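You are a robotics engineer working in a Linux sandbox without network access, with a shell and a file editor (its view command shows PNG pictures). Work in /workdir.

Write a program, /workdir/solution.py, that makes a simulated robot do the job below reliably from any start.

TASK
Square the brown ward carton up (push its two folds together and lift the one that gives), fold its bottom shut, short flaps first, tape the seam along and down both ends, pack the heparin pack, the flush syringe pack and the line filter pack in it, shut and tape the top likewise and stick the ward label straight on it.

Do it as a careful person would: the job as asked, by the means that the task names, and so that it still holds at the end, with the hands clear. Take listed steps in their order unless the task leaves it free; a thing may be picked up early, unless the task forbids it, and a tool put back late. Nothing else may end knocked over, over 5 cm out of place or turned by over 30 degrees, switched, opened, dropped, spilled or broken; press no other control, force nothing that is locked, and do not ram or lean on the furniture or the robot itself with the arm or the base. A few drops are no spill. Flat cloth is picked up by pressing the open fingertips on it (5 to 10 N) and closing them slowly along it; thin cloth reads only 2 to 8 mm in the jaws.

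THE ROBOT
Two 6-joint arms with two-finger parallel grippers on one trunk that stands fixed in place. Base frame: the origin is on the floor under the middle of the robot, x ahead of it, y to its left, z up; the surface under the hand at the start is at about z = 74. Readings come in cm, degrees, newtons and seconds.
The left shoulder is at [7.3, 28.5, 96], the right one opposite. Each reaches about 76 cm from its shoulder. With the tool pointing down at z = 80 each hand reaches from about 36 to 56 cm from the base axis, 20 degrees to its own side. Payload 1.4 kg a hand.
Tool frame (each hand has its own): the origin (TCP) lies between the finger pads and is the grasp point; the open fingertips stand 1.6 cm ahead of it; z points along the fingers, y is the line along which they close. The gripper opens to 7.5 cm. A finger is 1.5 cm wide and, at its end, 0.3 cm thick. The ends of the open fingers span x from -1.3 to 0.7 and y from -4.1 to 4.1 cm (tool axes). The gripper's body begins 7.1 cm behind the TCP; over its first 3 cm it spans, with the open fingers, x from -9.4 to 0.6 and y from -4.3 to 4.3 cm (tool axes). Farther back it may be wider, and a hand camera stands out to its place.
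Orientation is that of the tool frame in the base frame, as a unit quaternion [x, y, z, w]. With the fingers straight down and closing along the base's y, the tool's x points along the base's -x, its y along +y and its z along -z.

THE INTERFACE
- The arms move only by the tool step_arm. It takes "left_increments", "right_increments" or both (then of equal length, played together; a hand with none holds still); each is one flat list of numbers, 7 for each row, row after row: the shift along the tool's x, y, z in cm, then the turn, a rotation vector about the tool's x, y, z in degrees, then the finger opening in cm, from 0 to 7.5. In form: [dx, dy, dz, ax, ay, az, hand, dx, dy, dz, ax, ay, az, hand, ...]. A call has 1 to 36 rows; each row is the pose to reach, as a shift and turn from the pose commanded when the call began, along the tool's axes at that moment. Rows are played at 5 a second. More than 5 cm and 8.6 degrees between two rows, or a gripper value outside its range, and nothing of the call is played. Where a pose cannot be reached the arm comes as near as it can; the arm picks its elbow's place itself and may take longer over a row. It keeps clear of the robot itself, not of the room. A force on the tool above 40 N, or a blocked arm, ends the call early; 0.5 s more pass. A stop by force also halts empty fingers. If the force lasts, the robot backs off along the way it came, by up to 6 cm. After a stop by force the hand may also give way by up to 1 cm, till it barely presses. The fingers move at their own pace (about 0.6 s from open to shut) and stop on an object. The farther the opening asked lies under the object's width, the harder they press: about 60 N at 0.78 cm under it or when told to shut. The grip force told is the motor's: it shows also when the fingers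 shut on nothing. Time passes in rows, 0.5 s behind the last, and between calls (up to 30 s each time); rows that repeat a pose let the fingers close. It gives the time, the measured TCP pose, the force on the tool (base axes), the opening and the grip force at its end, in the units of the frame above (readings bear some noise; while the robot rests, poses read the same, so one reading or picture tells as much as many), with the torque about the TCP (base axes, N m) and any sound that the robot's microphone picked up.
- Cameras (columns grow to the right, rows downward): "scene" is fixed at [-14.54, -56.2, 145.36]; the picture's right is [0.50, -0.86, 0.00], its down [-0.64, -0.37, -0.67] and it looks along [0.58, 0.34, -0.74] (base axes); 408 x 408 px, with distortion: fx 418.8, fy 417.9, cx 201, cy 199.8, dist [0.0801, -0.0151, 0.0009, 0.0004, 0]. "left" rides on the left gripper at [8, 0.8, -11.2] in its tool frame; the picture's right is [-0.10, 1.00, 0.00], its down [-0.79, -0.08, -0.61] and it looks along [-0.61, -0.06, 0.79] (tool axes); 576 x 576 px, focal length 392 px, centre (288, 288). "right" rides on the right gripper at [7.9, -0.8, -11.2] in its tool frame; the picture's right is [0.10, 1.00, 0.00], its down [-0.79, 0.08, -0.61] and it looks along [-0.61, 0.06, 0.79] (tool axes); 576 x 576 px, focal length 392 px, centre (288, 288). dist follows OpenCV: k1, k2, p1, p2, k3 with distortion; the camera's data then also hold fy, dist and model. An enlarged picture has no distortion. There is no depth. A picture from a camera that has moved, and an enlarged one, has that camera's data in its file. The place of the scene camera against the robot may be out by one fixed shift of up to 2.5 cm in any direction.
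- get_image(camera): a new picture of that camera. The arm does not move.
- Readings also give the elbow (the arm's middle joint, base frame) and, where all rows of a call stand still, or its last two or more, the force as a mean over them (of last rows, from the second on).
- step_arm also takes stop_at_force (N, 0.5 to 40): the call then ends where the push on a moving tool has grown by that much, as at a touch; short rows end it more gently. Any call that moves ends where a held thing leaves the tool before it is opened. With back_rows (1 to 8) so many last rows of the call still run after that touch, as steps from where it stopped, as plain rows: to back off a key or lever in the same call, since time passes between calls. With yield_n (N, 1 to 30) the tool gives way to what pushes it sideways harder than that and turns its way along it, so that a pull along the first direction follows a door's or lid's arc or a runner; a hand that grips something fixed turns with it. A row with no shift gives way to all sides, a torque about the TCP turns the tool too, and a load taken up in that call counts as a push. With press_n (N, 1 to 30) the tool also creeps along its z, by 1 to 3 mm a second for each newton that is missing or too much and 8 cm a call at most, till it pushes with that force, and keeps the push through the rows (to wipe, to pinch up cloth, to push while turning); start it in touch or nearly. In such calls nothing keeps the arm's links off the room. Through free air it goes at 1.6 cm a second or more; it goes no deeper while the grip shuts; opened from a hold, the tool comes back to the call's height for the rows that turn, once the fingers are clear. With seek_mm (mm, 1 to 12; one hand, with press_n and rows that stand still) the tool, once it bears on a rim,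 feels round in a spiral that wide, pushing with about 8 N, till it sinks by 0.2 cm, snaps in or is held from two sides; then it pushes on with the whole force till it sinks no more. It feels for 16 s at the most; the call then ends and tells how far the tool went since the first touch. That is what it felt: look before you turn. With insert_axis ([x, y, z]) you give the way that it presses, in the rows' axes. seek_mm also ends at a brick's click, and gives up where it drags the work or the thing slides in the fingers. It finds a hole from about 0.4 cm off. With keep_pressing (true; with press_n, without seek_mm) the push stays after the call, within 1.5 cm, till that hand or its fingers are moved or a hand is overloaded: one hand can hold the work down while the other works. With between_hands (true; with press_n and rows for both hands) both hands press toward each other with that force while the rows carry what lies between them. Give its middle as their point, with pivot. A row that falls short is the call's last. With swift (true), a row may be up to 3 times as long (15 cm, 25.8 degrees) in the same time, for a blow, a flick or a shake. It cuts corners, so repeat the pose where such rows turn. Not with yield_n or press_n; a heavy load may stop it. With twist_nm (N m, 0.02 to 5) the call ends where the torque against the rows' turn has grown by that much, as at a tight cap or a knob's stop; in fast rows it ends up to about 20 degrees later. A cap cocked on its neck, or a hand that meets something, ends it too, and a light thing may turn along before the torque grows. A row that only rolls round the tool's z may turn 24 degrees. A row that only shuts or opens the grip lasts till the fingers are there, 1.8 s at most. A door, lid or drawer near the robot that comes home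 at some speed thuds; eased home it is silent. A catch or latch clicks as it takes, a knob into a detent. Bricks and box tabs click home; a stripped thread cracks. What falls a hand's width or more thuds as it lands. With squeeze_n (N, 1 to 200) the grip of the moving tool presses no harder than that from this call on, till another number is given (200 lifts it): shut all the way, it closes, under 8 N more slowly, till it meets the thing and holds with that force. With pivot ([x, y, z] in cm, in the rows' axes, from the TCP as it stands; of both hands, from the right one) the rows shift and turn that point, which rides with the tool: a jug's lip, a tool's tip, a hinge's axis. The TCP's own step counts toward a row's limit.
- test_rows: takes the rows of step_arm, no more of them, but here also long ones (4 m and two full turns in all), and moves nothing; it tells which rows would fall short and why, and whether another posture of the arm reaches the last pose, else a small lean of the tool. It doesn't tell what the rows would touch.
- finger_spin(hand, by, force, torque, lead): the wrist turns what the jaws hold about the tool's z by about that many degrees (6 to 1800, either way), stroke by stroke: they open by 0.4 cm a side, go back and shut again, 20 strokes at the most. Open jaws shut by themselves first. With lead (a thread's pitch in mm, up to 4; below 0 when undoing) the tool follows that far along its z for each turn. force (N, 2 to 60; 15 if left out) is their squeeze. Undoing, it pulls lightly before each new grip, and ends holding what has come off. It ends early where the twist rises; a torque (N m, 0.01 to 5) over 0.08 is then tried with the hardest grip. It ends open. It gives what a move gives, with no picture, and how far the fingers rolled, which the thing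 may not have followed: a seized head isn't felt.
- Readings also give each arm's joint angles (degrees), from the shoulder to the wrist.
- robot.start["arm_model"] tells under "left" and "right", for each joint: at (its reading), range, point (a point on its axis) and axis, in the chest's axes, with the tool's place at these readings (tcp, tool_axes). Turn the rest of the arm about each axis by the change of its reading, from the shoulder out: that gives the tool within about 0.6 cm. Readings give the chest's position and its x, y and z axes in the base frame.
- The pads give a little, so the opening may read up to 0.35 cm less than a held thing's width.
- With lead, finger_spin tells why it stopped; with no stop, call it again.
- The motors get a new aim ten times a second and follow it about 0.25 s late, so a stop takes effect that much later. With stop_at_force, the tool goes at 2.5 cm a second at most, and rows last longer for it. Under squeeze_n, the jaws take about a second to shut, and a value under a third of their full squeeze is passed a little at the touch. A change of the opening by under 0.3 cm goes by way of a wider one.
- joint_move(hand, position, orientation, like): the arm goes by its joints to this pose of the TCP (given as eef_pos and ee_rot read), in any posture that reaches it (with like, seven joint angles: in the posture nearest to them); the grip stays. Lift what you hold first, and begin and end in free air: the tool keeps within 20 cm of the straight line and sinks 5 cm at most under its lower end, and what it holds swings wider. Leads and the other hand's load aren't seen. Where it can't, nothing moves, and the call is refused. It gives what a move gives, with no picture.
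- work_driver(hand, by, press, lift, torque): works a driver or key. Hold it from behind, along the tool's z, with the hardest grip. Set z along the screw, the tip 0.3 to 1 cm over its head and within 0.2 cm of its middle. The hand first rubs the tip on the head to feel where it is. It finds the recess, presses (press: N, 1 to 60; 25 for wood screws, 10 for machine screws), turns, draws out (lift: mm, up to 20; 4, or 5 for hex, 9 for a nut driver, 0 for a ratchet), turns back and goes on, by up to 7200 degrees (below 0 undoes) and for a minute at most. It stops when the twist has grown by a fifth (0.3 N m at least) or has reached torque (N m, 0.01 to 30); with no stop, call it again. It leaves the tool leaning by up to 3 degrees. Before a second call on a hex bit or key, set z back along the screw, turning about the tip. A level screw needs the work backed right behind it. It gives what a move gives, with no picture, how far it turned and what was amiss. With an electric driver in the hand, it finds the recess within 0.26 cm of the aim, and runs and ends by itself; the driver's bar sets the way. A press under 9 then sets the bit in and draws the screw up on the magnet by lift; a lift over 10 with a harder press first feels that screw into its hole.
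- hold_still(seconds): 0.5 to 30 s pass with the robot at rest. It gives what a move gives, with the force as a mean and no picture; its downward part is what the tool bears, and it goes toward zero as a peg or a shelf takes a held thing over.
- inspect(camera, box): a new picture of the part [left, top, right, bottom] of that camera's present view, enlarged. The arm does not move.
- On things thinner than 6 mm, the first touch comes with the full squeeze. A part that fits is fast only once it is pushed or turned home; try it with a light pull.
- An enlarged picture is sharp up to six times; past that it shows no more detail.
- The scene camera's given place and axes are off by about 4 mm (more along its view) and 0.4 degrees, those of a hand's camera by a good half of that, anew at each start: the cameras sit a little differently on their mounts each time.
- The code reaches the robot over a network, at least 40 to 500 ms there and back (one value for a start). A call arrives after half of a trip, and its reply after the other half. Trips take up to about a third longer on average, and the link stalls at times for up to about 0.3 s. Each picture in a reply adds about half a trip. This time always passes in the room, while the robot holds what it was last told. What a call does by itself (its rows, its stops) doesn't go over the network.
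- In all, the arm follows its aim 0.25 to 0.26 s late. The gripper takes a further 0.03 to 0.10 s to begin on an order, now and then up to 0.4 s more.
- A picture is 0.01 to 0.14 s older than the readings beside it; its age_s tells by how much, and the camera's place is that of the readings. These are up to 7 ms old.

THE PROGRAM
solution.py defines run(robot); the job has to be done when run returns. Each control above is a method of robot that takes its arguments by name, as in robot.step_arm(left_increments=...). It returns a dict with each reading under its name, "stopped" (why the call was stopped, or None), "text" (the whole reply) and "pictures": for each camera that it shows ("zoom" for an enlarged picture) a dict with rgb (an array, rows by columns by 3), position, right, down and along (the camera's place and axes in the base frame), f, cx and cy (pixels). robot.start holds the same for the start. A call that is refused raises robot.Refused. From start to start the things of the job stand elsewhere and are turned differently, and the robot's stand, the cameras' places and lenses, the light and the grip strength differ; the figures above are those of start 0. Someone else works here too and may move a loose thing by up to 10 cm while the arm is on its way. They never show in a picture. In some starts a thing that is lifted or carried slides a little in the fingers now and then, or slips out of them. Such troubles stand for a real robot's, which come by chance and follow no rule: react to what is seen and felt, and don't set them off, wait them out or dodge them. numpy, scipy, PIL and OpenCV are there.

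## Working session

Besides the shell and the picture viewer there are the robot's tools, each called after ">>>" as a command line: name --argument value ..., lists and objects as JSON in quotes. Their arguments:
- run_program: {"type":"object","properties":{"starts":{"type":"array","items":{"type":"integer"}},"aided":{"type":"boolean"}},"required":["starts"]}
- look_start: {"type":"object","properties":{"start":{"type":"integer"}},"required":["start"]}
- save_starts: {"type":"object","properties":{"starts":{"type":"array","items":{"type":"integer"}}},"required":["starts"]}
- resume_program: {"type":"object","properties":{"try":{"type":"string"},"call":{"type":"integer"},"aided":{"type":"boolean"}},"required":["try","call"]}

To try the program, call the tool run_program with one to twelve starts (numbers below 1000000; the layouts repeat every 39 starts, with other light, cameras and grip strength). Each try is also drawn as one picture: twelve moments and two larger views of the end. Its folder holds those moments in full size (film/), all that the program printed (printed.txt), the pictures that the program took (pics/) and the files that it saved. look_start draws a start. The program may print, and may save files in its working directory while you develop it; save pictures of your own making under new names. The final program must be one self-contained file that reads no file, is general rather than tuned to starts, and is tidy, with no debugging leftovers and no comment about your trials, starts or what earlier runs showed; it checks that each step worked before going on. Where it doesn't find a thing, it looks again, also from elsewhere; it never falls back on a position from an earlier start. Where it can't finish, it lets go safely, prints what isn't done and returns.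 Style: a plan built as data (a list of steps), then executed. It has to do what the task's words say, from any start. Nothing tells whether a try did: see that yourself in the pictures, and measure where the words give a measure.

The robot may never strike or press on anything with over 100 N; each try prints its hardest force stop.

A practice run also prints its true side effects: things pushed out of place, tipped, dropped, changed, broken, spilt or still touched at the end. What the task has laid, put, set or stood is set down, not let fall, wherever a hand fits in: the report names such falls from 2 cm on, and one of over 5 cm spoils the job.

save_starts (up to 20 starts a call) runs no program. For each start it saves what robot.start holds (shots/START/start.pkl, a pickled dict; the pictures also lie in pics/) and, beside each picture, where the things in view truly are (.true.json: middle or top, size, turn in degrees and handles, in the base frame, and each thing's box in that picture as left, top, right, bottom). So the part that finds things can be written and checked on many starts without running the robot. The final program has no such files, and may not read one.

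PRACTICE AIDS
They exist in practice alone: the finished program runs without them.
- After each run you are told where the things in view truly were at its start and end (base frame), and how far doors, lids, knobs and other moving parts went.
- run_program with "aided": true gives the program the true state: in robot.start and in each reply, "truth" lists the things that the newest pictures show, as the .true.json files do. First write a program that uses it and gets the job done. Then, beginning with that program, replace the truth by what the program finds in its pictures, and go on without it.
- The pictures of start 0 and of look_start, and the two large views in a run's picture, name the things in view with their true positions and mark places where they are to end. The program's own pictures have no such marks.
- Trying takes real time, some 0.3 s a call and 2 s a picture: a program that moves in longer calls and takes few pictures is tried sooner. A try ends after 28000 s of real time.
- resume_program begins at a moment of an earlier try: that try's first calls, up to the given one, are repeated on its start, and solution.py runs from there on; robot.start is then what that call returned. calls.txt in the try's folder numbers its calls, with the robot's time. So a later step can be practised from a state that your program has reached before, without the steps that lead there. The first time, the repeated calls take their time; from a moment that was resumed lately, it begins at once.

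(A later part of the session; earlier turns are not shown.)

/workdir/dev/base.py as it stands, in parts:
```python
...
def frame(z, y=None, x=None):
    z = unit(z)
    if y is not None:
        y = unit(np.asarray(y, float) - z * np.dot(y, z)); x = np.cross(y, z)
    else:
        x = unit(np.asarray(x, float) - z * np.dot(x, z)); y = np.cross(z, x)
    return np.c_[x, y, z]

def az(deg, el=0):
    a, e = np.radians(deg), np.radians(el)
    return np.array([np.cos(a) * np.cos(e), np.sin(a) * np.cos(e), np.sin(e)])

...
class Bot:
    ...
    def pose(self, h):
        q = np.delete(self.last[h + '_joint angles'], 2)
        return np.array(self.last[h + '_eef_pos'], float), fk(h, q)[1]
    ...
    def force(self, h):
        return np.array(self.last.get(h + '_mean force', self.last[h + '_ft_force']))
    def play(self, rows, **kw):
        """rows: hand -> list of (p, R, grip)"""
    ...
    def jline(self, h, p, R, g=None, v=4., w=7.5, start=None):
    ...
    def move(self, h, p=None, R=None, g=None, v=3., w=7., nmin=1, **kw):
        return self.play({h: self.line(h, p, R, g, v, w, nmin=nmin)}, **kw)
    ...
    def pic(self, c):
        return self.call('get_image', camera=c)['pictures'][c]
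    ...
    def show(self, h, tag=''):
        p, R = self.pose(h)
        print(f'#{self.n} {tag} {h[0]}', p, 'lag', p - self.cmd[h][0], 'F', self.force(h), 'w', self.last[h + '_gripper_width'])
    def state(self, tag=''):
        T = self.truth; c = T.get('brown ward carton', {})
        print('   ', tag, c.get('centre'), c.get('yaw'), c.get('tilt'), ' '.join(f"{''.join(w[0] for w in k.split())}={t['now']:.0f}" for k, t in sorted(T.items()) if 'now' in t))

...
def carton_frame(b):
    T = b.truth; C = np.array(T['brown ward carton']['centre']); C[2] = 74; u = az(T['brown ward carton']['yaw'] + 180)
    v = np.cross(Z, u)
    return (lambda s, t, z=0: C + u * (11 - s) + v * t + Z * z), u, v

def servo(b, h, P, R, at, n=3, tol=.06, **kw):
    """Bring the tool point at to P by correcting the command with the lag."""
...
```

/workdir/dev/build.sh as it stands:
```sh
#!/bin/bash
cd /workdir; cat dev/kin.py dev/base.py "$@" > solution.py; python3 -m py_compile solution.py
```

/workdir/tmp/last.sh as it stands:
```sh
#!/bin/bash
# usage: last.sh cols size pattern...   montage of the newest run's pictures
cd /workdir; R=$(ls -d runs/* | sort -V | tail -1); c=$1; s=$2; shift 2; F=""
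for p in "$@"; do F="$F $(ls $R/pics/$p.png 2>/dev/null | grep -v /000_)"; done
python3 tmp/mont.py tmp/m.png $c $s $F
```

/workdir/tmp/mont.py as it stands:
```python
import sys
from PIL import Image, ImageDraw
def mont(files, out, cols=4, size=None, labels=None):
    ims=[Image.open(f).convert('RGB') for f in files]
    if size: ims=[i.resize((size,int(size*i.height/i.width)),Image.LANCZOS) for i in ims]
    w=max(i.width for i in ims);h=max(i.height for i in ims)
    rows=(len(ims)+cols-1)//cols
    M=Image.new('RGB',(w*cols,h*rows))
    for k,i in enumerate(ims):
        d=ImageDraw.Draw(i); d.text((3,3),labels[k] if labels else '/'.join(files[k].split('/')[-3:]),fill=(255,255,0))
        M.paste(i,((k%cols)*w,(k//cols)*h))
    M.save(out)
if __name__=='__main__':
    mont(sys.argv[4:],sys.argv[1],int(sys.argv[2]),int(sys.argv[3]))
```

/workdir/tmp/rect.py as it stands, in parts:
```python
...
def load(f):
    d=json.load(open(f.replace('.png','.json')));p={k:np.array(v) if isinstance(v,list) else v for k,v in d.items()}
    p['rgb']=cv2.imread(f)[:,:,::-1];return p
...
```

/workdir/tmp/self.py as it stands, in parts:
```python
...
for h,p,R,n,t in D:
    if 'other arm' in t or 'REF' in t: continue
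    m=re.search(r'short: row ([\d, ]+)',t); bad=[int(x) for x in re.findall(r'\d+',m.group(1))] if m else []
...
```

View /workdir/tmp/m.png

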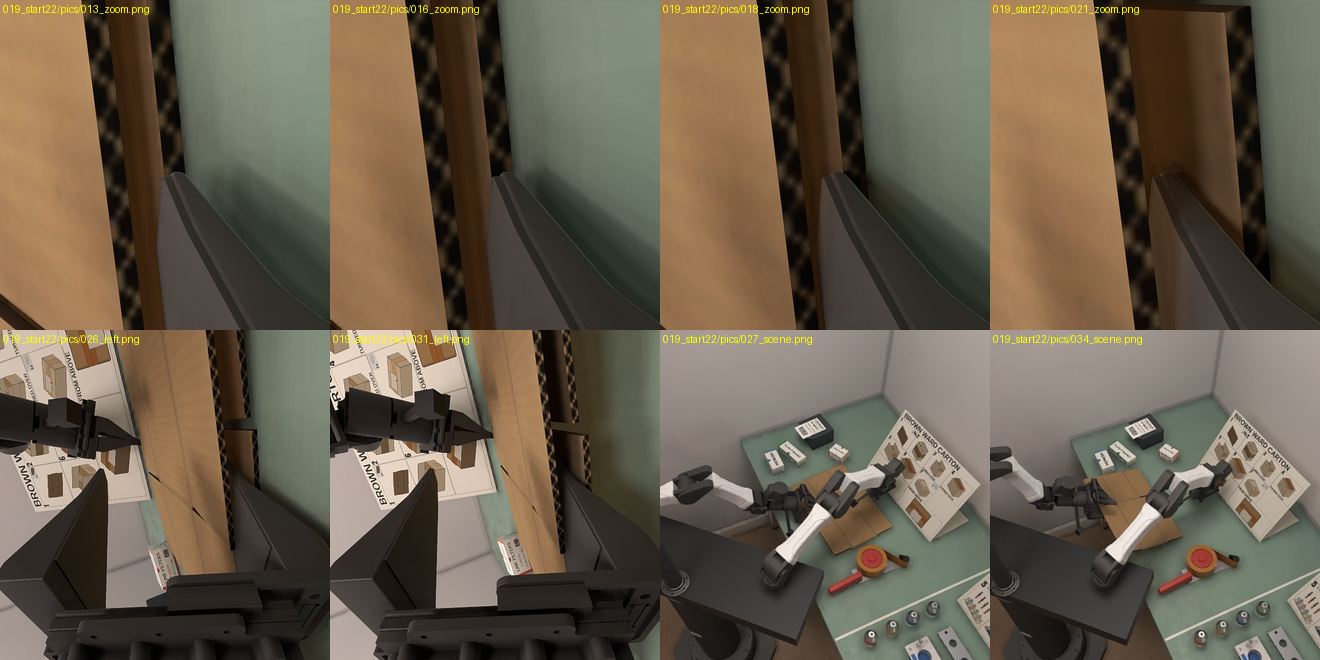

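```bash
cd /workdir; cat > dev/e6.py <<'E'
def run(robot):
    b=Bot(robot); T=b.truth
    at,u,v=carton_frame(b)
    d=az(-50); R=frame(az(-50,-20),x=az(-140)); s=-np.sign(R[2,1]); A=np.array([-.3,s*3.95,1.6])
    tip=lambda: b.pose('left')[0]+b.pose('left')[1]@A
    P=at(20,12.6)-d*1.5
    b.play({'left':b.jline('left',P+Z*12-R@A,R,7.5),'right':b.jline('right',at(25,-5,25),frame(-Z,x=-X),0)})
    b.move('left',P+Z*1.2-R@A,v=2)
    b.move('left',P-Z*.4-R@A,nmin=5); z0=tip()[2]; print('z0',z0)
    b.move('left',P+Z*1.5-R@A)
    P[2]=z0+.45; print(servo(b,'left',P,R,A,5))
    for k,x in enumerate((.7,1.3,1.9,2.6,3.4)):
        b.move('left',b.cmd['left'][0]+d*(x-(tip()-P)@d)-Z*(tip()[2]-P[2])*.5,nmin=3)
    b.pic('left');b.pic('right');print(tip()-P,b.force('left'),end='');b.state()
    for k in range(1,7):
        g=7.5*(1-k/6); b.move('left',b.cmd['left'][0]+R[:,1]*s*7.5/12*.96,g=g,nmin=2,squeeze_n=20)
    b.move('left',nmin=4);b.pic('left');b.show('left');b.state('pinched')
    p0=b.cmd['left'][0]
    for th in (8,15,25,40):
        b.move('left',p0+15*(u*(1-np.cos(np.radians(th)))+Z*(np.sin(np.radians(th))-.035)),v=1,nmin=3); b.pic('left'); print(th,b.force('left'),end='');b.state()
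    b.pic('scene')
E
dev/build.sh dev/e6.py
```

```text
(no output)
```

>>> run_program --starts '[22]' --aided true

```text
start 22: the program ran to its end; ended at 35 s after 33 calls; force stops 0; side effects: none; picture: runs/020_start22/film.png
truly, at the start (base frame, cm): brown ward carton middle [51.3, -27.7, 74.2], turned -133.0 degrees; heparin pack middle [60.4, -4.8, 76.1], turned -135.0 degrees; brown ward carton inside top [47.9, -24.5, 81.8], turned -133.0 degrees; flush syringe pack middle [67.6, -9.9, 75.8], turned -116.0 degrees; line filter pack middle [73.7, -28.7, 76.0], turned 63.0 degrees; ward label middle [79.2, -13.8, 81.5], turned -128.0 degrees; brown ward carton back bottom flap middle [34.4, -32.4, 75.1], turned to 0.0 degrees (shut 90.0, open 0.0); brown ward carton back wall middle [41.1, -38.7, 75.1], turned to 178.0 degrees (shut 90.0, open 0.0); brown ward carton front bottom flap middle [44.6, -21.5, 74.2], turned to 0.0 degrees (shut 90.0, open 0.0); brown ward carton left bottom flap middle [47.3, -19.2, 74.8], turned to 0.0 degrees (shut 90.0, open 0.0); red tape gun middle [26.2, -54.9, 76.9], turned -41.0 degrees; brown ward carton back top flap middle [47.7, -44.9, 75.1], turned to 0.0 degrees (shut 90.0, open 0.0); brown ward carton left wall middle [53.7, -25.2, 74.8], turned to 2.0 degrees (shut 90.0, open 0.0); brown ward carton front top flap middle [58.0, -34.0, 74.2], turned to 0.0 degrees (shut 90.0, open 0.0); brown ward carton left top flap middle [60.1, -31.1, 74.8], turned to 0.0 degrees (shut 90.0, open 0.0)
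truly, at the end (base frame, cm): brown ward carton middle [51.3, -27.7, 74.2], turned -133.0 degrees; heparin pack middle [60.4, -4.8, 76.1], turned -135.0 degrees; brown ward carton inside top [47.9, -24.5, 81.8], turned -133.0 degrees; flush syringe pack middle [67.6, -9.9, 75.8], turned -116.0 degrees; line filter pack middle [73.7, -28.7, 76.0], turned 63.0 degrees; brown ward carton front bottom flap middle [44.6, -21.5, 74.2], turned to 0.0 degrees (shut 90.0, open 0.0); brown ward carton left bottom flap middle [47.3, -19.2, 74.8], turned to 0.0 degrees (shut 90.0, open 0.0); brown ward carton back bottom flap middle [34.4, -32.4, 75.1], turned to 0.0 degrees (shut 90.0, open 0.0); brown ward carton right bottom flap middle [32.3, -35.3, 74.4], turned to -0.0 degrees (shut 90.0, open 0.0); brown ward carton left wall middle [53.7, -25.2, 74.8], turned to 2.0 degrees (shut 90.0, open 0.0); brown ward carton back wall middle [41.1, -38.7, 75.1], turned to 178.0 degrees (shut 90.0, open 0.0); brown ward carton back top flap middle [47.7, -44.9, 75.1], turned to 0.0 degrees (shut 90.0, open 0.0); brown ward carton left top flap middle [60.1, -31.1, 74.8], turned to 0.0 degrees (shut 90.0, open 0.0); red tape gun middle [26.2, -54.9, 76.9], turned -41.0 degrees; brown ward carton front top flap middle [58.0, -34.0, 74.2], turned to 0.0 degrees (shut 90.0, open 0.0)
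truly, parts that move: brown ward carton back bottom flap turns from 90 (shut) to 0 (open) degrees: 0 at the start, 0 to 0 on the way, 0 at the end; brown ward carton back wall turns from 90 (shut) to 0 (open) degrees: 178 at the start, 178 to 178 on the way, 178 at the end; brown ward carton front bottom flap turns from 90 (shut) to 0 (open) degrees: 0 at the start, 0 to 0 on the way, 0 at the end; brown ward carton left bottom flap turns from 90 (shut) to 0 (open) degrees: 0 at the start, 0 to 0 on the way, 0 at the end; brown ward carton back top flap turns from 90 (shut) to 0 (open) degrees: 0 at the start, 0 to 0 on the way, 0 at the end; brown ward carton left wall turns from 90 (shut) to 0 (open) degrees: 2 at the start, 2 to 2 on the way, 2 at the end; brown ward carton front top flap turns from 90 (shut) to 0 (open) degrees: 0 at the start, 0 to 0 on the way, 0 at the end; brown ward carton left top flap turns from 90 (shut) to 0 (open) degrees: 0 at the start, 0 to 0 on the way, 0 at the end
e arm can: row 1 (row 1: the arm would meet the robot's body; short by 3.0 cm and 0.0 degrees)"]
[-6.61 24.63 -6.94]
  ! 10 ["left hand out of reach, approached as far as the arm can: row 1 (row 1: the arm would meet the robot's body; short by 2.6 cm and 0.0 degrees)"]
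  ! 11 ["left hand out of reach, approached as far as the arm can: row 1 (row 1: the arm would meet the robot's body; short by 2.7 cm and 0.0 degrees)"]
  ! 12 ["left hand out of reach, approached as far as the arm can: row 1 (row 1: the arm would meet the robot's body; short by 2.8 cm and 0.0 degrees)"]
  ! 13 ["left hand out of reach, approached as far as the arm can: row 1 (row 1: the arm would meet the robot's body; short by 2.9 cm and 0.0 degrees)"]
  ! 14 ["left hand out of reach, approached as far as the arm can: row 1 (row 1: the arm would meet the robot's body; short by 3.0 cm and 0.0 degrees)"]
[-6.6  24.62 -6.94] [-1.3 -0.1  0. ]     [51.3, -27.7, 74.2] -133.0 0 bbf=0 btf=0 bw=178 fbf=0 ftf=0 lbf=0 ltf=0 lw=2
  ! 17 ["left hand out of reach, approached as far as the arm can: row 2 (row 2: the arm would meet the robot's body; short by 0.5 cm and 0.0 degrees)"]
  ! 18 ["left hand out of reach, approached as far as the arm can: row 2 (row 2: the arm would meet the robot's body; short by 0.6 cm and 0.0 degrees)"]
  ! 19 ["left hand out of reach, approached as far as the arm can: row 1 (row 1: the arm would meet the robot's body; short by 0.3 cm and 0.0 degrees)"]
  ! 20 ["left hand out of reach, approached as far as the arm can: row 2 (row 2: the arm would meet the robot's body; short by 0.6 cm and 0.0 degrees)"]
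  ! 21 ["left hand out of reach, approached as far as the arm can: row 2 (row 2: the arm would meet the robot's body; short by 0.6 cm and 0.0 degrees)"]
  ! 22 ["left hand out of reach, approached as far as the arm can: row 1 (row 1: the arm would meet the robot's body; short by 0.3 cm and 0.0 degrees)"]
#24  l [28.27 -3.29 76.91] lag [-116.08  244.58  -43.83] F [ 0.   -0.17  0.02] w 0.04
    pinched [51.3, -27.7, 74.2] -133.0 0 bbf=0 btf=0 bw=178 fbf=0 ftf=0 lbf=0 ltf=0 lw=2
8 [-0.8  0.9  0.1]     [51.3, -27.7, 74.2] -133.0 0 bbf=0 btf=0 bw=178 fbf=0 ftf=0 lbf=0 ltf=0 lw=2
15 [-0.2  1.6  1.4]     [51.3, -27.7, 74.2] -133.0 0 bbf=0 btf=0 bw=178 fbf=0 ftf=0 lbf=0 ltf=0 lw=2
25 [0.4 1.2 0.4]     [51.3, -27.7, 74.2] -133.0 0 bbf=0 btf=0 bw=178 fbf=0 ftf=0 lbf=0 ltf=0 lw=2
40 [-0.2  1.5 -0.2]     [51.3, -27.7, 74.2] -133.0 0 bbf=0 btf=0 bw=178 fbf=0 ftf=0 lbf=0 ltf=0 lw=2 rbf=-0
```

```bash
cd /workdir; tmp/last.sh 4 300 '*left' '*right' '*scene'
```

```text
(no output)
```

View /workdir/tmp/m.png

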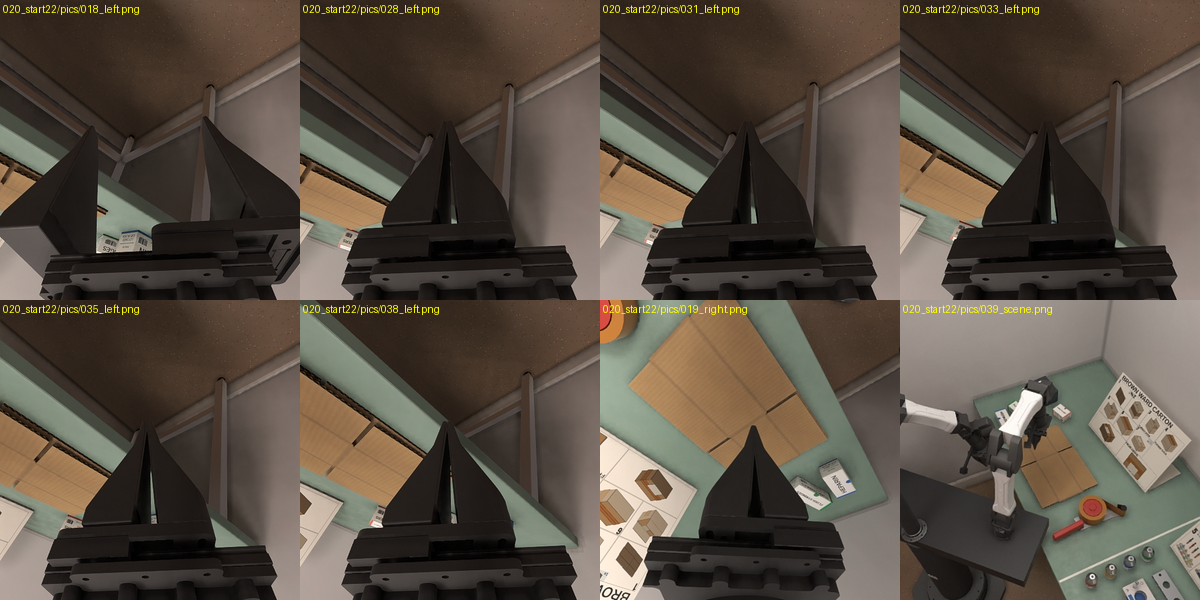

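```bash
cd /workdir; mkdir -p src; cat > src/a_geometry.py <<'E'
import cv2
import numpy as np
from scipy import ndimage
from scipy.optimize import least_squares

# ---------------------------------------------------------------- geometry (cm, degrees, newtons)

X, Y, Z = np.eye(3)
ZERO = np.zeros(3)
TABLE = 74.0


def unit(v):
    v = np.asarray(v, float)
    return v / np.linalg.norm(v)


def cross(a, b):
    return np.array([a[1] * b[2] - a[2] * b[1], a[2] * b[0] - a[0] * b[2], a[0] * b[1] - a[1] * b[0]])


def sin(deg):
    return np.sin(np.radians(deg))


def cos(deg):
    return np.cos(np.radians(deg))


def wrap(deg, period=360):
    return (deg + period / 2) % period - period / 2


def bearing(v):
    return np.degrees(np.arctan2(v[1], v[0]))


def heading(azimuth, elevation=0):
    return np.array([cos(azimuth) * cos(elevation), sin(azimuth) * cos(elevation), sin(elevation)])


def turn(vector):
    """Rotation matrix of a rotation vector."""
    return cv2.Rodrigues(np.radians(np.asarray(vector, float)))[0]


def turn_vector(R):
    return np.degrees(cv2.Rodrigues(np.ascontiguousarray(R))[0].ravel())


def axes(z, x=None, y=None):
    """A frame with this z axis, and its x or y axis as near as can be to the given one."""
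    z = unit(z)
    if x is None:
        x = cross(y, z)
    x = unit(x - z * np.dot(x, z))
    return np.column_stack([x, cross(z, x), z])


class Pose:
    def __init__(self, p=ZERO, R=np.eye(3)):
        self.p, self.R = np.array(p, float), np.array(R, float)

    def __matmul__(self, other):
        return Pose(self.at(other.p), self.R @ other.R)

    def __add__(self, shift):
        return Pose(self.p + shift, self.R)

    def at(self, *points):
        """Local points in the outer frame."""
        return np.asarray(points[0] if len(points) == 1 else points, float) @ self.R.T + self.p

    def local(self, points):
        return (np.asarray(points, float) - self.p) @ self.R

    def inverse(self):
        return Pose(-self.p @ self.R, self.R.T)

    def turned(self, vector, about):
        R = turn(vector)
        return Pose(about + R @ (self.p - about), R @ self.R)

    def toward(self, other, share):
        return Pose(self.p + (other.p - self.p) * share, self.R @ turn(turn_vector(self.R.T @ other.R) * share))

    def gap(self, other):
        return np.linalg.norm(other.p - self.p), np.linalg.norm(turn_vector(self.R.T @ other.R))

    @property
    def yaw(self):
        return bearing(self.R[:, 0])


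def level(x, y, z, yaw):
    return Pose([x, y, z], turn(Z * yaw))


def placing(point, R, at):
    """The pose with axes R whose local point 'at' lies on the given point."""
    return Pose(point - R @ at, R)


# ---------------------------------------------------------------- the arms

SIDE = {'left': 1, 'right': -1}
OTHER = {'left': 'right', 'right': 'left'}
LIMITS = np.array([[-148, 173], [-88, 118], [2, 175], [-88, 88], [2, 178], [-118, 118]], float)
STIFFNESS = np.array([400, 400, 300, 14, 14, 10.0])
FLANGE = np.array([[0, 0, 1], [0, 1, 0], [-1, 0, 0]], float)
OPEN = 7.5
TIP = np.array([-0.3, 0, 1.6])


def shoulder(hand):
    return np.array([6, 30 * SIDE[hand], 96.0])


def forward(hand, q):
    """The tool's pose, and the places of shoulder, elbow and both wrist joints."""
    s = SIDE[hand]
    R = turn(Z * -s * q[0])
    joints = [shoulder(hand) + R @ [2, 0, 0]]
    for angle, link in ((q[1], [0, 0, 26.4]), (q[2] - 90, [24.5, 0, 6]), (q[3], [7.4, 0, 0])):
        R = R @ turn(Y * angle)
        joints.append(joints[-1] + R @ link)
    R = R @ turn(Z * s * (q[4] - 90)) @ turn(X * -s * q[5])
    return Pose(joints[-1] + R @ [16.63, 0, -4.4], R @ FLANGE), joints


def inverse(hand, pose):
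    """Joint angles for a pose, and how many degrees they keep from their ends (below 0: out of reach)."""
    s, upper, fore = SIDE[hand], 26.4, 25.22
    w = pose.at(-4.4, 0, -16.63) - shoulder(hand)
    azimuth = bearing(w)
    R = turn(Z * -azimuth) @ pose.R @ FLANGE.T
    yaw = np.degrees(np.arcsin(np.clip(R[1, 0], -1, 1)))
    pitch = (bearing([R[0, 0], -R[2, 0]]) + 90) % 360 - 90
    R = turn(Z * -yaw) @ turn(Y * -pitch) @ R
    out, up = np.hypot(w[0], w[1]) - 2 - 7.4 * cos(pitch), w[2] + 7.4 * sin(pitch)
    span = np.hypot(out, up)
    bend = np.degrees(np.arccos(np.clip((span ** 2 - upper ** 2 - fore ** 2) / (2 * upper * fore), -1, 1)))
    lean = bearing([up, out]) - bearing([upper + fore * cos(bend), fore * sin(bend)])
    q = np.array([-s * azimuth, lean, bend + 13.76, pitch - lean - bend + 76.24, 90 + s * yaw, -s * bearing(R[1:, 1])])
    return q, min((q - LIMITS[:, 0]).min(), (LIMITS[:, 1] - q).min(), 8 * (upper + fore - span))


def jacobian(hand, q):
    """Shift and turn of the tool for one degree of each joint."""
    here = forward(hand, q)[0]
    moved = [forward(hand, q + step)[0] for step in np.eye(6) * 0.05]
    return np.array([np.r_[m.p - here.p, turn_vector(m.R @ here.R.T)] for m in moved]).T / 0.05


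def pushing(hand, pose, force, at=TIP):
    """The pose to command so that the soft arm, standing at 'pose', pushes with this force at a point of the tool."""
    q = inverse(hand, pose)[0]
    torque = jacobian(hand, q).T @ np.r_[np.asarray(force) * 0.573, cross(pose.R @ at, force) * 0.01]
    return forward(hand, q + np.degrees(torque / STIFFNESS))[0]


def hand_balls(opening):
    """Balls (x, y, z, radius) in the tool frame that fill fingers, gripper and camera."""
    finger = [(-0.3, 0.15, 1.4, 0.2), (0.2, 0.3, 0, 0.4), (-1.2, 0.3, 0, 0.4), (0.1, 0.5, -2.7, 0.5), (-3, 0.6, -1.8, 0.6),
              (-5.2, 0.5, -3.2, 0.5), (-3, 1, -4, 1), (0, 0.6, -5.6, 0.6), (-8.8, 0.6, -6, 0.6), (-4.4, 1.1, -5.6, 1.2)]
    balls = [(x, s * (opening / 2 + y), z, r) for x, y, z, r in finger for s in (1, -1)]
    balls += [(x, y, -8.6, 1.6) for x in (-7.9, -4.4, -0.9) for y in (-2.8, 0, 2.8)]
    return np.array(balls + [(-4.4, 0, -12.5, 3.3), (2, 0, -11.8, 1.2), (5, 0, -11.8, 1.2), (8.6, 0, -12, 2.3)])


def arm_balls(hand, pose, opening):
    """Balls in the base frame that fill the hand and the arm from its elbow on."""
    balls = hand_balls(opening)
    _, elbow, pitch, yaw = forward(hand, inverse(hand, pose)[0])[1]
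    links = [(*yaw, 3.9), (*pitch, 4)] + [(*(pitch + (elbow - pitch) * share), 3.5) for share in (0.25, 0.5, 0.75, 1)]
    return np.vstack([np.column_stack([pose.at(balls[:, :3]), balls[:, 3]]), links])


class Box:
    def __init__(self, pose, size):
        self.pose, self.size = pose, np.array(size, float)

    def distance(self, balls):
        beyond = np.abs(self.pose.local(balls[:, :3])) - self.size / 2
        return (np.linalg.norm(np.maximum(beyond, 0), axis=1) + np.minimum(beyond.max(axis=1), 0) - balls[:, 3]).min()


TRUNK = {'crossbar': Box(Pose([4.25, 0, 81.7]), (26.5, 88, 8.5)),
         'mast': Box(Pose([-3, 0, 120]), (10, 10, 80)),
         'left base': Box(Pose([6, 30, 91]), (12, 12, 16)),
         'right base': Box(Pose([6, -30, 91]), (12, 12, 16))}
E
cat > src/b_driver.py <<'E'


# ---------------------------------------------------------------- moving the arms

class Trouble(Exception):
    """A step did not go as planned."""


class Arms:
    """Plays paths of (pose, opening) on the robot and keeps track of what was commanded."""

    def __init__(self, robot):
        self.robot = robot
        self.reading = robot.start
        self.command = {hand: self.pose(hand) for hand in SIDE}
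        self.opening = {hand: min(OPEN, self.width(hand) + 0.1) for hand in SIDE}

    def joints(self, hand):
        return np.delete(self.reading[hand + '_joint angles'], 2)

    def pose(self, hand):
        return Pose(self.reading[hand + '_eef_pos'], forward(hand, self.joints(hand))[0].R)

    def width(self, hand):
        return self.reading[hand + '_gripper_width']

    def force(self, hand):
        return np.array(self.reading.get(hand + '_mean force', self.reading[hand + '_ft_force']))

    def call(self, name, **arguments):
        reply = getattr(self.robot, name)(**arguments)
        if 'left_eef_pos' in reply:
            self.reading = reply
        return reply

    def play(self, paths, **options):
        """Plays one path for each named hand, together. Returns True if it was stopped by a touch that was asked for."""
        count = max(map(len, paths.values()))
        for first in range(0, count, 36):
            rows, ends = {}, {}
            for hand, path in paths.items():
                part = (path + path[-1:] * count)[first:min(count, first + 36)]
                start = self.command[hand]
                rows[hand + '_increments'] = [round(float(number), 4) for pose, opening in part for number in
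                                              (*start.local(pose.p), *turn_vector(start.R.T @ pose.R), opening)]
                ends[hand] = part[-1]
            reply = self.call('step_arm', **rows, **options)
            for hand, (pose, opening) in ends.items():
                self.command[hand], self.opening[hand] = pose, opening
            short = [line for line in reply['text'].splitlines() if 'out of reach' in line]
            if reply['stopped'] or short:
                for hand in paths:
                    if reply['stopped'] or any(line.startswith(hand) for line in short):
                        self.command[hand] = self.pose(hand)
                if short or 'stop_at_force' not in options:
                    raise Trouble(reply['stopped'] or short[0])
                return True
        return False

    def line(self, hand, *goals, opening=None, speed=3.0, spin=7.0, rows=1):
        """A path of straight pieces from the commanded pose through the goals."""
        path, start = [], self.command[hand]
        opening = self.opening[hand] if opening is None else opening
        for goal in goals:
            length, angle = start.gap(goal)
            count = int(np.ceil(max(rows, length / speed, angle / spin)))
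            path += [(start.toward(goal, (k + 1) / count), opening) for k in range(count)]
            start = goal
        return path

    def swing(self, hand, *goals, opening=None):
        """A path through the goals along which the joints turn evenly."""
        path, start = [], self.command[hand]
        opening = self.opening[hand] if opening is None else opening
        for goal in goals:
            q0, q1 = inverse(hand, start)[0], inverse(hand, goal)[0]
            count = 1
            while True:
                poses = [start] + [forward(hand, q0 + (q1 - q0) * k / count)[0] for k in range(1, count)] + [goal]
                worst = max(max(a.gap(b)[0] / 4.2, a.gap(b)[1] / 7.8) for a, b in zip(poses, poses[1:]))
                if worst <= 1:
                    break
                if count > 150:
                    raise Trouble('no smooth way for the %s hand' % hand)
                count = int(np.ceil(count * worst))
            path += [(pose, opening) for pose in poses[1:]]
            start = goal
        return path

    def move(self, hand, *goals, opening=None, speed=3.0, spin=7.0, rows=1, **options):
        return self.play({hand: self.line(hand, *goals, opening=opening, speed=speed, spin=spin, rows=rows)}, **options)

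    def grip(self, hand, opening, squeeze=200):
        self.play({hand: [(self.command[hand], opening)] * 4}, squeeze_n=squeeze)
        return self.width(hand)

    def settle(self, hand, goal, within=0.1, tries=3):
        """Takes out what the soft joints lag behind the goal."""
        for _ in range(tries):
            now = self.pose(hand)
            length, angle = now.gap(goal)
            if length < within and angle < 10 * within:
                break
            self.move(hand, Pose(self.command[hand].p + goal.p - now.p, goal.R @ now.R.T @ self.command[hand].R))
E
cat > dev/lab.py <<'E'


# ---- laboratory helpers
import pickle
np.set_printoptions(precision=2, suppress=True, linewidth=170)
az = heading
KNOWN = ['t:', 'chest', 'stops so far', 'stopped in'] + [h + k for h in SIDE for k in ('_eef', '_ee_rot', '_ft_', '_gripper_w', '_finger_f', '_joint a', '_elbow', '_mean f', ' joints allow')]
class Lab(Arms):
    def __init__(self, robot):
        self.T = {}; self.n = 0; self.note(robot.start); Arms.__init__(self, robot); self.things = {}
    def note(self, r):
        self.fresh = []
        for t in r.get('truth') or []:
            k = t['name'].replace('brown ward carton ', ''); self.T[k] = t; self.fresh.append(k)
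    def call(self, name, **kw):
        self.n += 1; r = Arms.call(self, name, **kw); self.note(r)
        if name not in ('get_image', 'inspect'):
            extra = [l[:150] for l in r['text'].split('\n') if not any(l.startswith(p) for p in KNOWN)]
            if extra: print('  !', self.n, extra)
        return r
    def pic(self, c): return self.call('get_image', camera=c)['pictures'][c]
    def zoom(self, c, box): return self.call('inspect', camera=c, box=[int(b) for b in box])['pictures']['zoom']
    def state(self, *tag, only=''):
        T = self.T; c = T.get('brown ward carton', {}) if 'brown ward carton' in self.fresh else {}
        print(f'#{self.n}', *tag, *([c['centre'], c['yaw'], c['tilt']] if c else []), ' '.join(f"{''.join(w[0] for w in k.split())}={t['now']:.0f}" for k, t in sorted(T.items()) if 'now' in t and k in self.fresh and k != 'back wall' and (abs(t['now']) > .5)))
    def flat(self):
        t = self.T['inside']; u = az(t['yaw'] + 180); v = cross(Z, u); C = np.array(t['top']) - 4.7 * v; C[2] = 74
        return (lambda s, t, z=0: C + u * (11 - s) + v * t + Z * z), u, v
    def clear(self, h, pose, opening=OPEN, skip=()):
        B = arm_balls(h, pose, opening); W = dict(TRUNK)
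        for k, t in self.T.items():
            if 'size' in t and 'centre' in t and 'carton' != k[-6:] and not any(s in k for s in skip): W[k] = Box(level(*t['centre'], t['yaw']), t['size'])
        d = {k: w.distance(B) for k, w in W.items()}; d['reach'] = inverse(h, pose)[1] / 5
        k = min(d, key=d.get); return round(d[k], 1), k
    def go(self, **goals):
        for h, g in goals.items():
            c = self.clear(h, g[0], g[1])
            if c[0] < .5: print('tight', h, c)
        self.play({h: self.swing(h, g[0], opening=g[1]) for h, g in goals.items()})
def best(h, p, z, y):
    return max([axes(z, y=s * np.asarray(y)) for s in (1, -1)], key=lambda R: inverse(h, Pose(p, R))[1])
def run(robot):
    b = Lab(robot)
    try: trial(b)
    except Trouble as e: print('TROUBLE', b.n, str(e)[:200])
E
cat > dev/mk.sh <<'E'
#!/bin/bash
cd /workdir; cat src/a_geometry.py src/b_driver.py dev/lab.py "$@" > solution.py; python3 -m py_compile solution.py
E
chmod +x dev/mk.sh
cat > dev/e8.py <<'E'
def trial(b):
    at,u,v=b.flat()
    d=az(-56); R=axes(az(-56,-20),x=az(-146)); s=-np.sign(R[2,1]); A=np.array([-.3,s*3.95,1.6])
    tip=lambda: b.pose('left').at(A)
    P=at(19.5,12.6)-d*1.5; G=lambda P: placing(P,R,A)
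    print(b.clear('left',G(P)))
    b.go(left=(G(P+Z*12),7.5),right=(Pose(at(30,-8,22),axes(-Z,x=-X)),0))
    b.move('left',G(P+Z*1.2),speed=2)
    b.move('left',G(P-Z*.4),rows=5); z0=tip()[2]
    b.move('left',G(P+Z*1.5))
    P[2]=z0+.45; b.settle('left',G(P),.05)
    for k,x in enumerate((.7,1.3,1.9,2.6,3.2)):
        b.move('left',b.command['left']+(d*(x-(tip()-P)@d)-Z*(tip()[2]-P[2])*.5),rows=3)
    b.pic('left');b.pic('right');b.state(tip()-P,b.force('left'))
    for k in range(1,7):
        b.move('left',b.command['left']+R[:,1]*s*7.5/12*.96,opening=7.5*(1-k/6),rows=2,squeeze_n=20)
    b.move('left',b.command['left'],rows=4);b.pic('left');b.state('pinched',b.width('left'))
    p0=b.command['left']
    for th in (8,15,25,40):
        b.move('left',p0+15*(u*(1-cos(th))+Z*(sin(th)-.035)),speed=1,rows=3); b.pic('left'); b.state(th,b.force('left'))
    b.pic('scene')
E
dev/mk.sh dev/e8.py; python3 - <<'E'
exec(open('/workdir/solution.py').read())
import time
r=pickle.load(open('/workdir/shots/22/start.pkl','rb'))
for h in SIDE:
    q=np.delete(r[h+'_joint angles'],2); P=forward(h,q)[0]; print(P.p,r[h+'_eef_pos'],inverse(h,P),q)
t=time.time()
for i in range(1000): arm_balls(h,P,3)
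print(time.time()-t)
E
```

```text
[27.43  0.96 95.57] [27.4, 0.96, 95.57] (array([48.5 , 26.01, 77.99, 75.81, 90.3 , 48.2 ]), np.float64(12.194832362331681)) [48.5 26.  78.  75.8 90.3 48.2]
[ 26.73 -29.11 101.7 ] [26.74, -29.11, 101.68] (array([  1.9 ,  -4.09, 100.09,  83.9 ,  89.8 ,   1.9 ]), np.float64(4.09863329608045)) [  1.9  -4.1 100.1  83.9  89.8   1.9]
0.3312191963195801
```

>>> run_program --starts '[22]' --aided true

```text
start 22: the program ran to its end; ended at 2 s after 1 calls; force stops 0; side effects: none; picture: runs/021_start22/film.png
truly, at the start (base frame, cm): brown ward carton middle [51.3, -27.7, 74.2], turned -133.0 degrees; heparin pack middle [60.4, -4.8, 76.1], turned -135.0 degrees; brown ward carton inside top [47.9, -24.5, 81.8], turned -133.0 degrees; flush syringe pack middle [67.6, -9.9, 75.8], turned -116.0 degrees; line filter pack middle [73.7, -28.7, 76.0], turned 63.0 degrees; ward label middle [79.2, -13.8, 81.5], turned -128.0 degrees; brown ward carton back bottom flap middle [34.4, -32.4, 75.1], turned to 0.0 degrees (shut 90.0, open 0.0); brown ward carton back wall middle [41.1, -38.7, 75.1], turned to 178.0 degrees (shut 90.0, open 0.0); brown ward carton front bottom flap middle [44.6, -21.5, 74.2], turned to 0.0 degrees (shut 90.0, open 0.0); brown ward carton left bottom flap middle [47.3, -19.2, 74.8], turned to 0.0 degrees (shut 90.0, open 0.0); red tape gun middle [26.2, -54.9, 76.9], turned -41.0 degrees; brown ward carton back top flap middle [47.7, -44.9, 75.1], turned to 0.0 degrees (shut 90.0, open 0.0); brown ward carton left wall middle [53.7, -25.2, 74.8], turned to 2.0 degrees (shut 90.0, open 0.0); brown ward carton front top flap middle [58.0, -34.0, 74.2], turned to 0.0 degrees (shut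 90.0, open 0.0); brown ward carton left top flap middle [60.1, -31.1, 74.8], turned to 0.0 degrees (shut 90.0, open 0.0)
truly, at the end (base frame, cm): brown ward carton middle [51.3, -27.7, 74.2], turned -133.0 degrees; heparin pack middle [60.4, -4.8, 76.1], turned -135.0 degrees; brown ward carton inside top [47.9, -24.5, 81.8], turned -133.0 degrees; flush syringe pack middle [67.6, -9.9, 75.8], turned -116.0 degrees; line filter pack middle [73.7, -28.7, 76.0], turned 63.0 degrees; ward label middle [79.2, -13.8, 81.5], turned -128.0 degrees; brown ward carton front bottom flap middle [44.6, -21.5, 74.2], turned to 0.0 degrees (shut 90.0, open 0.0); brown ward carton left bottom flap middle [47.3, -19.2, 74.8], turned to 0.0 degrees (shut 90.0, open 0.0); brown ward carton back bottom flap middle [34.4, -32.4, 75.1], turned to 0.0 degrees (shut 90.0, open 0.0); brown ward carton back top flap middle [47.7, -44.9, 75.1], turned to 0.0 degrees (shut 90.0, open 0.0); brown ward carton back wall middle [41.1, -38.7, 75.1], turned to 178.0 degrees (shut 90.0, open 0.0); brown ward carton left wall middle [53.7, -25.2, 74.8], turned to 2.0 degrees (shut 90.0, open 0.0); red tape gun middle [26.2, -54.9, 76.9], turned -41.0 degrees; brown ward carton front top flap middle [58.0, -34.0, 74.2], turned to 0.0 degrees (shut 90.0, open 0.0); brown ward carton left top flap middle [60.1, -31.1, 74.8], turned to 0.0 degrees (shut 90.0, open 0.0); carton leaflet middle [67.0, -64.3, 87.3], turned -129.0 degrees
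truly, parts that move: brown ward carton back bottom flap turns from 90 (shut) to 0 (open) degrees: 0 at the start, 0 to 0 on the way, 0 at the end; brown ward carton back wall turns from 90 (shut) to 0 (open) degrees: 178 at the start, 178 to 178 on the way, 178 at the end; brown ward carton front bottom flap turns from 90 (shut) to 0 (open) degrees: 0 at the start, 0 to 0 on the way, 0 at the end; brown ward carton left bottom flap turns from 90 (shut) to 0 (open) degrees: 0 at the start, 0 to 0 on the way, 0 at the end; brown ward carton back top flap turns from 90 (shut) to 0 (open) degrees: 0 at the start, 0 to 0 on the way, 0 at the end; brown ward carton left wall turns from 90 (shut) to 0 (open) degrees: 2 at the start, 2 to 2 on the way, 2 at the end; brown ward carton front top flap turns from 90 (shut) to 0 (open) degrees: 0 at the start, 0 to 0 on the way, 0 at the end; brown ward carton left top flap turns from 90 (shut) to 0 (open) degrees: 0 at the start, 0 to 0 on the way, 0 at the end
(np.float64(1.9), 'crossbar')
tight right (np.float64(-0.5), 'reach')
  ! 1 ['right hand out of reach, approached as far as the arm can: row 7 (row 7: joint 4 at its end (1 is at the shoulder); short by 3.0 cm and 0.0 degrees)']
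TROUBLE 1 right hand out of reach, approached as far as the arm can: row 7 (row 7: joint 4 at its end (1 is at the shoulder); short by 3.0 cm and 0.0 degrees)
```

```bash
cd /workdir; tmp/last.sh 4 300 '*left' '*right' '*scene'
```

```text
Traceback (most recent call last):
  File "/workdir/tmp/mont.py", line 14, in <module>
    mont(sys.argv[4:],sys.argv[1],int(sys.argv[2]),int(sys.argv[3]))
    ~~~~^^^^^^^^^^^^^^^^^^^^^^^^^^^^^^^^^^^^^^^^^^^^^^^^^^^^^^^^^^^^
  File "/workdir/tmp/mont.py", line 6, in mont
    w=max(i.width for i in ims);h=max(i.height for i in ims)
ValueError: max() iterable argument is empty
```

View /workdir/tmp/m.png

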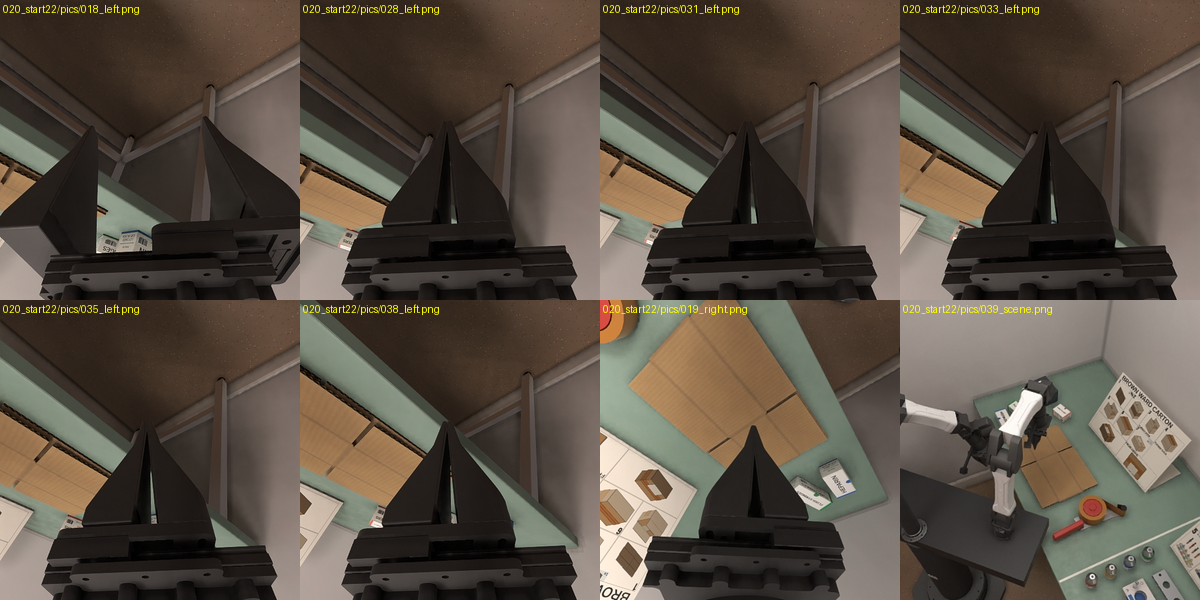

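```bash
cd /workdir; cat > dev/dry.py <<'E'
"""kinematic dry run of solution.py: python3 dev/dry.py START"""
import sys,pickle,json,glob,io,contextlib
ns={}; exec(open('/workdir/solution.py').read(),ns); globals().update(ns)
class Fake:
    class Refused(Exception): pass
    def __init__(s,n):
        s.start=pickle.load(open(f'/workdir/shots/{n}/start.pkl','rb'))
        s.truth=[t for f in glob.glob(f'/workdir/shots/{n}/pics/*.true.json') for t in json.load(open(f))['things']]
        s.start['truth']=s.truth; s.n=0; s.msgs=[]
        s.P={h:forward(h,np.delete(s.start[h+'_joint angles'],2))[0] for h in SIDE}; s.g={h:7.5 for h in SIDE}
        s.W=dict(TRUNK); s.W['table']=Box(Pose([40,0,69]),(200,200,9))
        for t in s.truth:
            if 'size' in t and 'centre' in t and t['name']!='brown ward carton' and 'leaflet' not in t['name']: s.W[t['name']]=Box(level(*t['centre'],t['yaw']),t['size'])
    def reply(s):
        r={'text':'t: 0','stopped':None,'truth':s.truth,'pictures':dict(s.start['pictures'],zoom=s.start['pictures']['left'])}
        for h in SIDE: r.update({h+'_eef_pos':s.P[h].p,h+'_joint angles':np.insert(inverse(h,s.P[h])[0],2,0),h+'_gripper_width':s.g[h],h+'_ft_force':np.zeros(3),h+'_ft_torque':np.zeros(3)})
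        return r
    def step_arm(s,**k):
        s.n+=1; rows={h:np.reshape(k[h+'_increments'],(-1,7)) for h in SIDE if h+'_increments' in k}; P0=dict(s.P); worst={}
        for i in range(len(next(iter(rows.values())))):
            for h,r in rows.items():
                P=P0[h]@Pose(r[i,:3],turn(r[i,3:6])); d,a=P.gap(s.P[h]); s.P[h]=P; s.g[h]=r[i,6]
                c={'reach':inverse(h,P)[1]/5,'row':min(5-d,8.6-a)}
                B=arm_balls(h,P,r[i,6]); c.update({n:w.distance(B) for n,w in s.W.items()})
                O=arm_balls(OTHER[h],s.P[OTHER[h]],s.g[OTHER[h]])
                c['other arm']=(np.linalg.norm(B[:,None,:3]-O[None,:,:3],axis=2)-B[:,None,3]-O[None,:,3]).min()-1
                for n,v in c.items():
                    if v<min(0,worst.get((h,n),0)): worst[h,n]=v
        if worst: s.msgs.append(f'call {s.n}: '+', '.join(f'{h[0]} {n} {v:.1f}' for (h,n),v in worst.items()))
        return s.reply()
    def other(s,**k): s.n+=1; return s.reply()
    get_image=inspect=hold_still=other
f=Fake(int(sys.argv[1]))
with contextlib.redirect_stdout(io.StringIO() if len(sys.argv)<3 else sys.stdout): run(f)
print('\n'.join(f.msgs[:25]) or 'dry run clean',f.n,'calls')
E
sed -i 's/Pose(at(30,-8,22),axes(-Z,x=-X))/Pose([30,-45,96],axes(-Z,x=-X))/' dev/e8.py; dev/mk.sh dev/e8.py; python3 dev/dry.py 22
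```

```text
dry run clean 29 calls
```

>>> run_program --starts '[22]' --aided true

```text
start 22: the program ran to its end; ended at 36 s after 31 calls; force stops 0; side effects: wc box back bottom is still touched; picture: runs/022_start22/film.png
truly, at the start (base frame, cm): brown ward carton middle [51.3, -27.7, 74.2], turned -133.0 degrees; heparin pack middle [60.4, -4.8, 76.1], turned -135.0 degrees; brown ward carton inside top [47.9, -24.5, 81.8], turned -133.0 degrees; flush syringe pack middle [67.6, -9.9, 75.8], turned -116.0 degrees; line filter pack middle [73.7, -28.7, 76.0], turned 63.0 degrees; ward label middle [79.2, -13.8, 81.5], turned -128.0 degrees; brown ward carton back bottom flap middle [34.4, -32.4, 75.1], turned to 0.0 degrees (shut 90.0, open 0.0); brown ward carton back wall middle [41.1, -38.7, 75.1], turned to 178.0 degrees (shut 90.0, open 0.0); brown ward carton front bottom flap middle [44.6, -21.5, 74.2], turned to 0.0 degrees (shut 90.0, open 0.0); brown ward carton left bottom flap middle [47.3, -19.2, 74.8], turned to 0.0 degrees (shut 90.0, open 0.0); red tape gun middle [26.2, -54.9, 76.9], turned -41.0 degrees; brown ward carton back top flap middle [47.7, -44.9, 75.1], turned to 0.0 degrees (shut 90.0, open 0.0); brown ward carton left wall middle [53.7, -25.2, 74.8], turned to 2.0 degrees (shut 90.0, open 0.0); brown ward carton front top flap middle [58.0, -34.0, 74.2], turned to 0.0 degrees (shut 90.0, open 0.0); brown ward carton left top flap middle [60.1, -31.1, 74.8], turned to 0.0 degrees (shut 90.0, open 0.0)
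truly, at the end (base frame, cm): brown ward carton middle [53.6, -25.9, 78.7], turned -136.0 degrees; heparin pack middle [60.4, -4.8, 76.1], turned -135.0 degrees; brown ward carton inside top [51.4, -24.8, 87.4], turned -136.0 degrees; flush syringe pack middle [67.6, -9.9, 75.8], turned -116.0 degrees; line filter pack middle [73.7, -28.7, 76.0], turned 63.0 degrees; ward label middle [79.2, -13.8, 81.5], turned -128.0 degrees; brown ward carton back bottom flap middle [36.9, -30.6, 81.6], turned to -1.3 degrees (shut 90.0, open 0.0); brown ward carton front bottom flap middle [47.3, -19.8, 81.3], turned to -0.0 degrees (shut 90.0, open 0.0); brown ward carton right bottom flap middle [34.4, -33.1, 80.2], turned to 0.0 degrees (shut 90.0, open 0.0); brown ward carton left bottom flap middle [50.2, -17.9, 82.4], turned to 0.0 degrees (shut 90.0, open 0.0); brown ward carton back wall middle [43.1, -36.7, 78.9], turned to 175.4 degrees (shut 90.0, open 0.0); brown ward carton right wall middle [40.4, -39.0, 77.7], turned to 4.6 degrees (shut 90.0, open 0.0); brown ward carton left wall middle [56.2, -23.7, 79.9], turned to 4.6 degrees (shut 90.0, open 0.0); red tape gun middle [26.2, -54.9, 76.9], turned -41.0 degrees; brown ward carton back top flap middle [49.4, -42.9, 76.4], turned to 0.0 degrees (shut 90.0, open 0.0); brown ward carton front top flap middle [59.8, -32.0, 76.1], turned to 0.3 degrees (shut 90.0, open 0.0)
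truly, parts that move: brown ward carton back bottom flap turns from 90 (shut) to 0 (open) degrees: 0 at the start, -1.3 to 0.2 on the way, -1.3 at the end; brown ward carton back wall turns from 90 (shut) to 0 (open) degrees: 178 at the start, 175.4 to 178 on the way, 175.4 at the end; brown ward carton front bottom flap turns from 90 (shut) to 0 (open) degrees: 0 at the start, 0 to 0 on the way, -0 at the end; brown ward carton left bottom flap turns from 90 (shut) to 0 (open) degrees: 0 at the start, 0 to 0 on the way, 0 at the end; brown ward carton back top flap turns from 90 (shut) to 0 (open) degrees: 0 at the start, 0 to 0 on the way, 0 at the end; brown ward carton left wall turns from 90 (shut) to 0 (open) degrees: 2 at the start, 2 to 4.6 on the way, 4.6 at the end; brown ward carton front top flap turns from 90 (shut) to 0 (open) degrees: 0 at the start, 0 to 0.3 on the way, 0.3 at the end; brown ward carton left top flap turns from 90 (shut) to 0 (open) degrees: 0 at the start, 0 to 0 on the way, 0 at the end
(np.float64(1.9), 'crossbar')
#14 [ 1.81 -2.68  0.04] [-1.4  1.8  0.6] lw=2 rw=2
#22 pinched 0.35 bbf=-1 lw=2 rw=2
#24 8 [ 0.4 -0.6 -0.8] bbf=-1 lw=3 rw=3
#26 15 [ 0.8 -2.1 -2.3] bbf=-1 lw=4 rw=4
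#28 25 [ 1.7 -1.7 -1.3] [52.5, -27.7, 77.0] -134.0 10 bbf=-1 lw=4 rw=4
#30 40 [ 0.4 -1.4 -0.8] [53.6, -25.9, 78.7] -136.0 17 bbf=-1 lw=5 rw=5
```

```bash
cd /workdir; cat > dev/e9.py <<'E'
def trial(b):
    b.pic('right')
    at,u,v=b.flat(); b.opening['left']=0
    S=at(.6,0,.7); R=axes(-Z-v*.0+az(-10)*.55,x=az(175)); print(inverse('right',placing(S,R,TIP)))
    b.go(right=(placing(S+Z*12,R,TIP),0))
    b.move('right',placing(S+Z*1,R,TIP),speed=2)
    b.move('right',pushing('right',placing(S,R,TIP),-Z*7),rows=3); b.state(b.force('right'))
    p0=b.command['left']; b.move('left',p0,rows=3,squeeze_n=200)
    arc=lambda th: p0+15*(u*(1-cos(th))+Z*(sin(th)-.035))
    for th in (8,15,25,35,45):
        b.move('left',arc(th),speed=1,rows=3); b.pic('left'); b.state(th,b.force('left'),b.force('right'),b.reading['left_ft_torque'])
    b.pic('scene')
    b.move('right',b.command['right']+(Z*10+u*2)); b.pic('scene'); b.state('right off')
    b.call('hold_still',seconds=10); b.pic('scene'); b.state('10s')
    b.move('left',arc(15),speed=1); b.pic('scene'); b.state('lowered')
E
dev/mk.sh dev/e9.py; python3 dev/dry.py 22
```

```text
call 10: l reach -0.4
call 12: l reach -1.6
call 14: l reach -3.0
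call 21: l reach -2.4 22 calls
```

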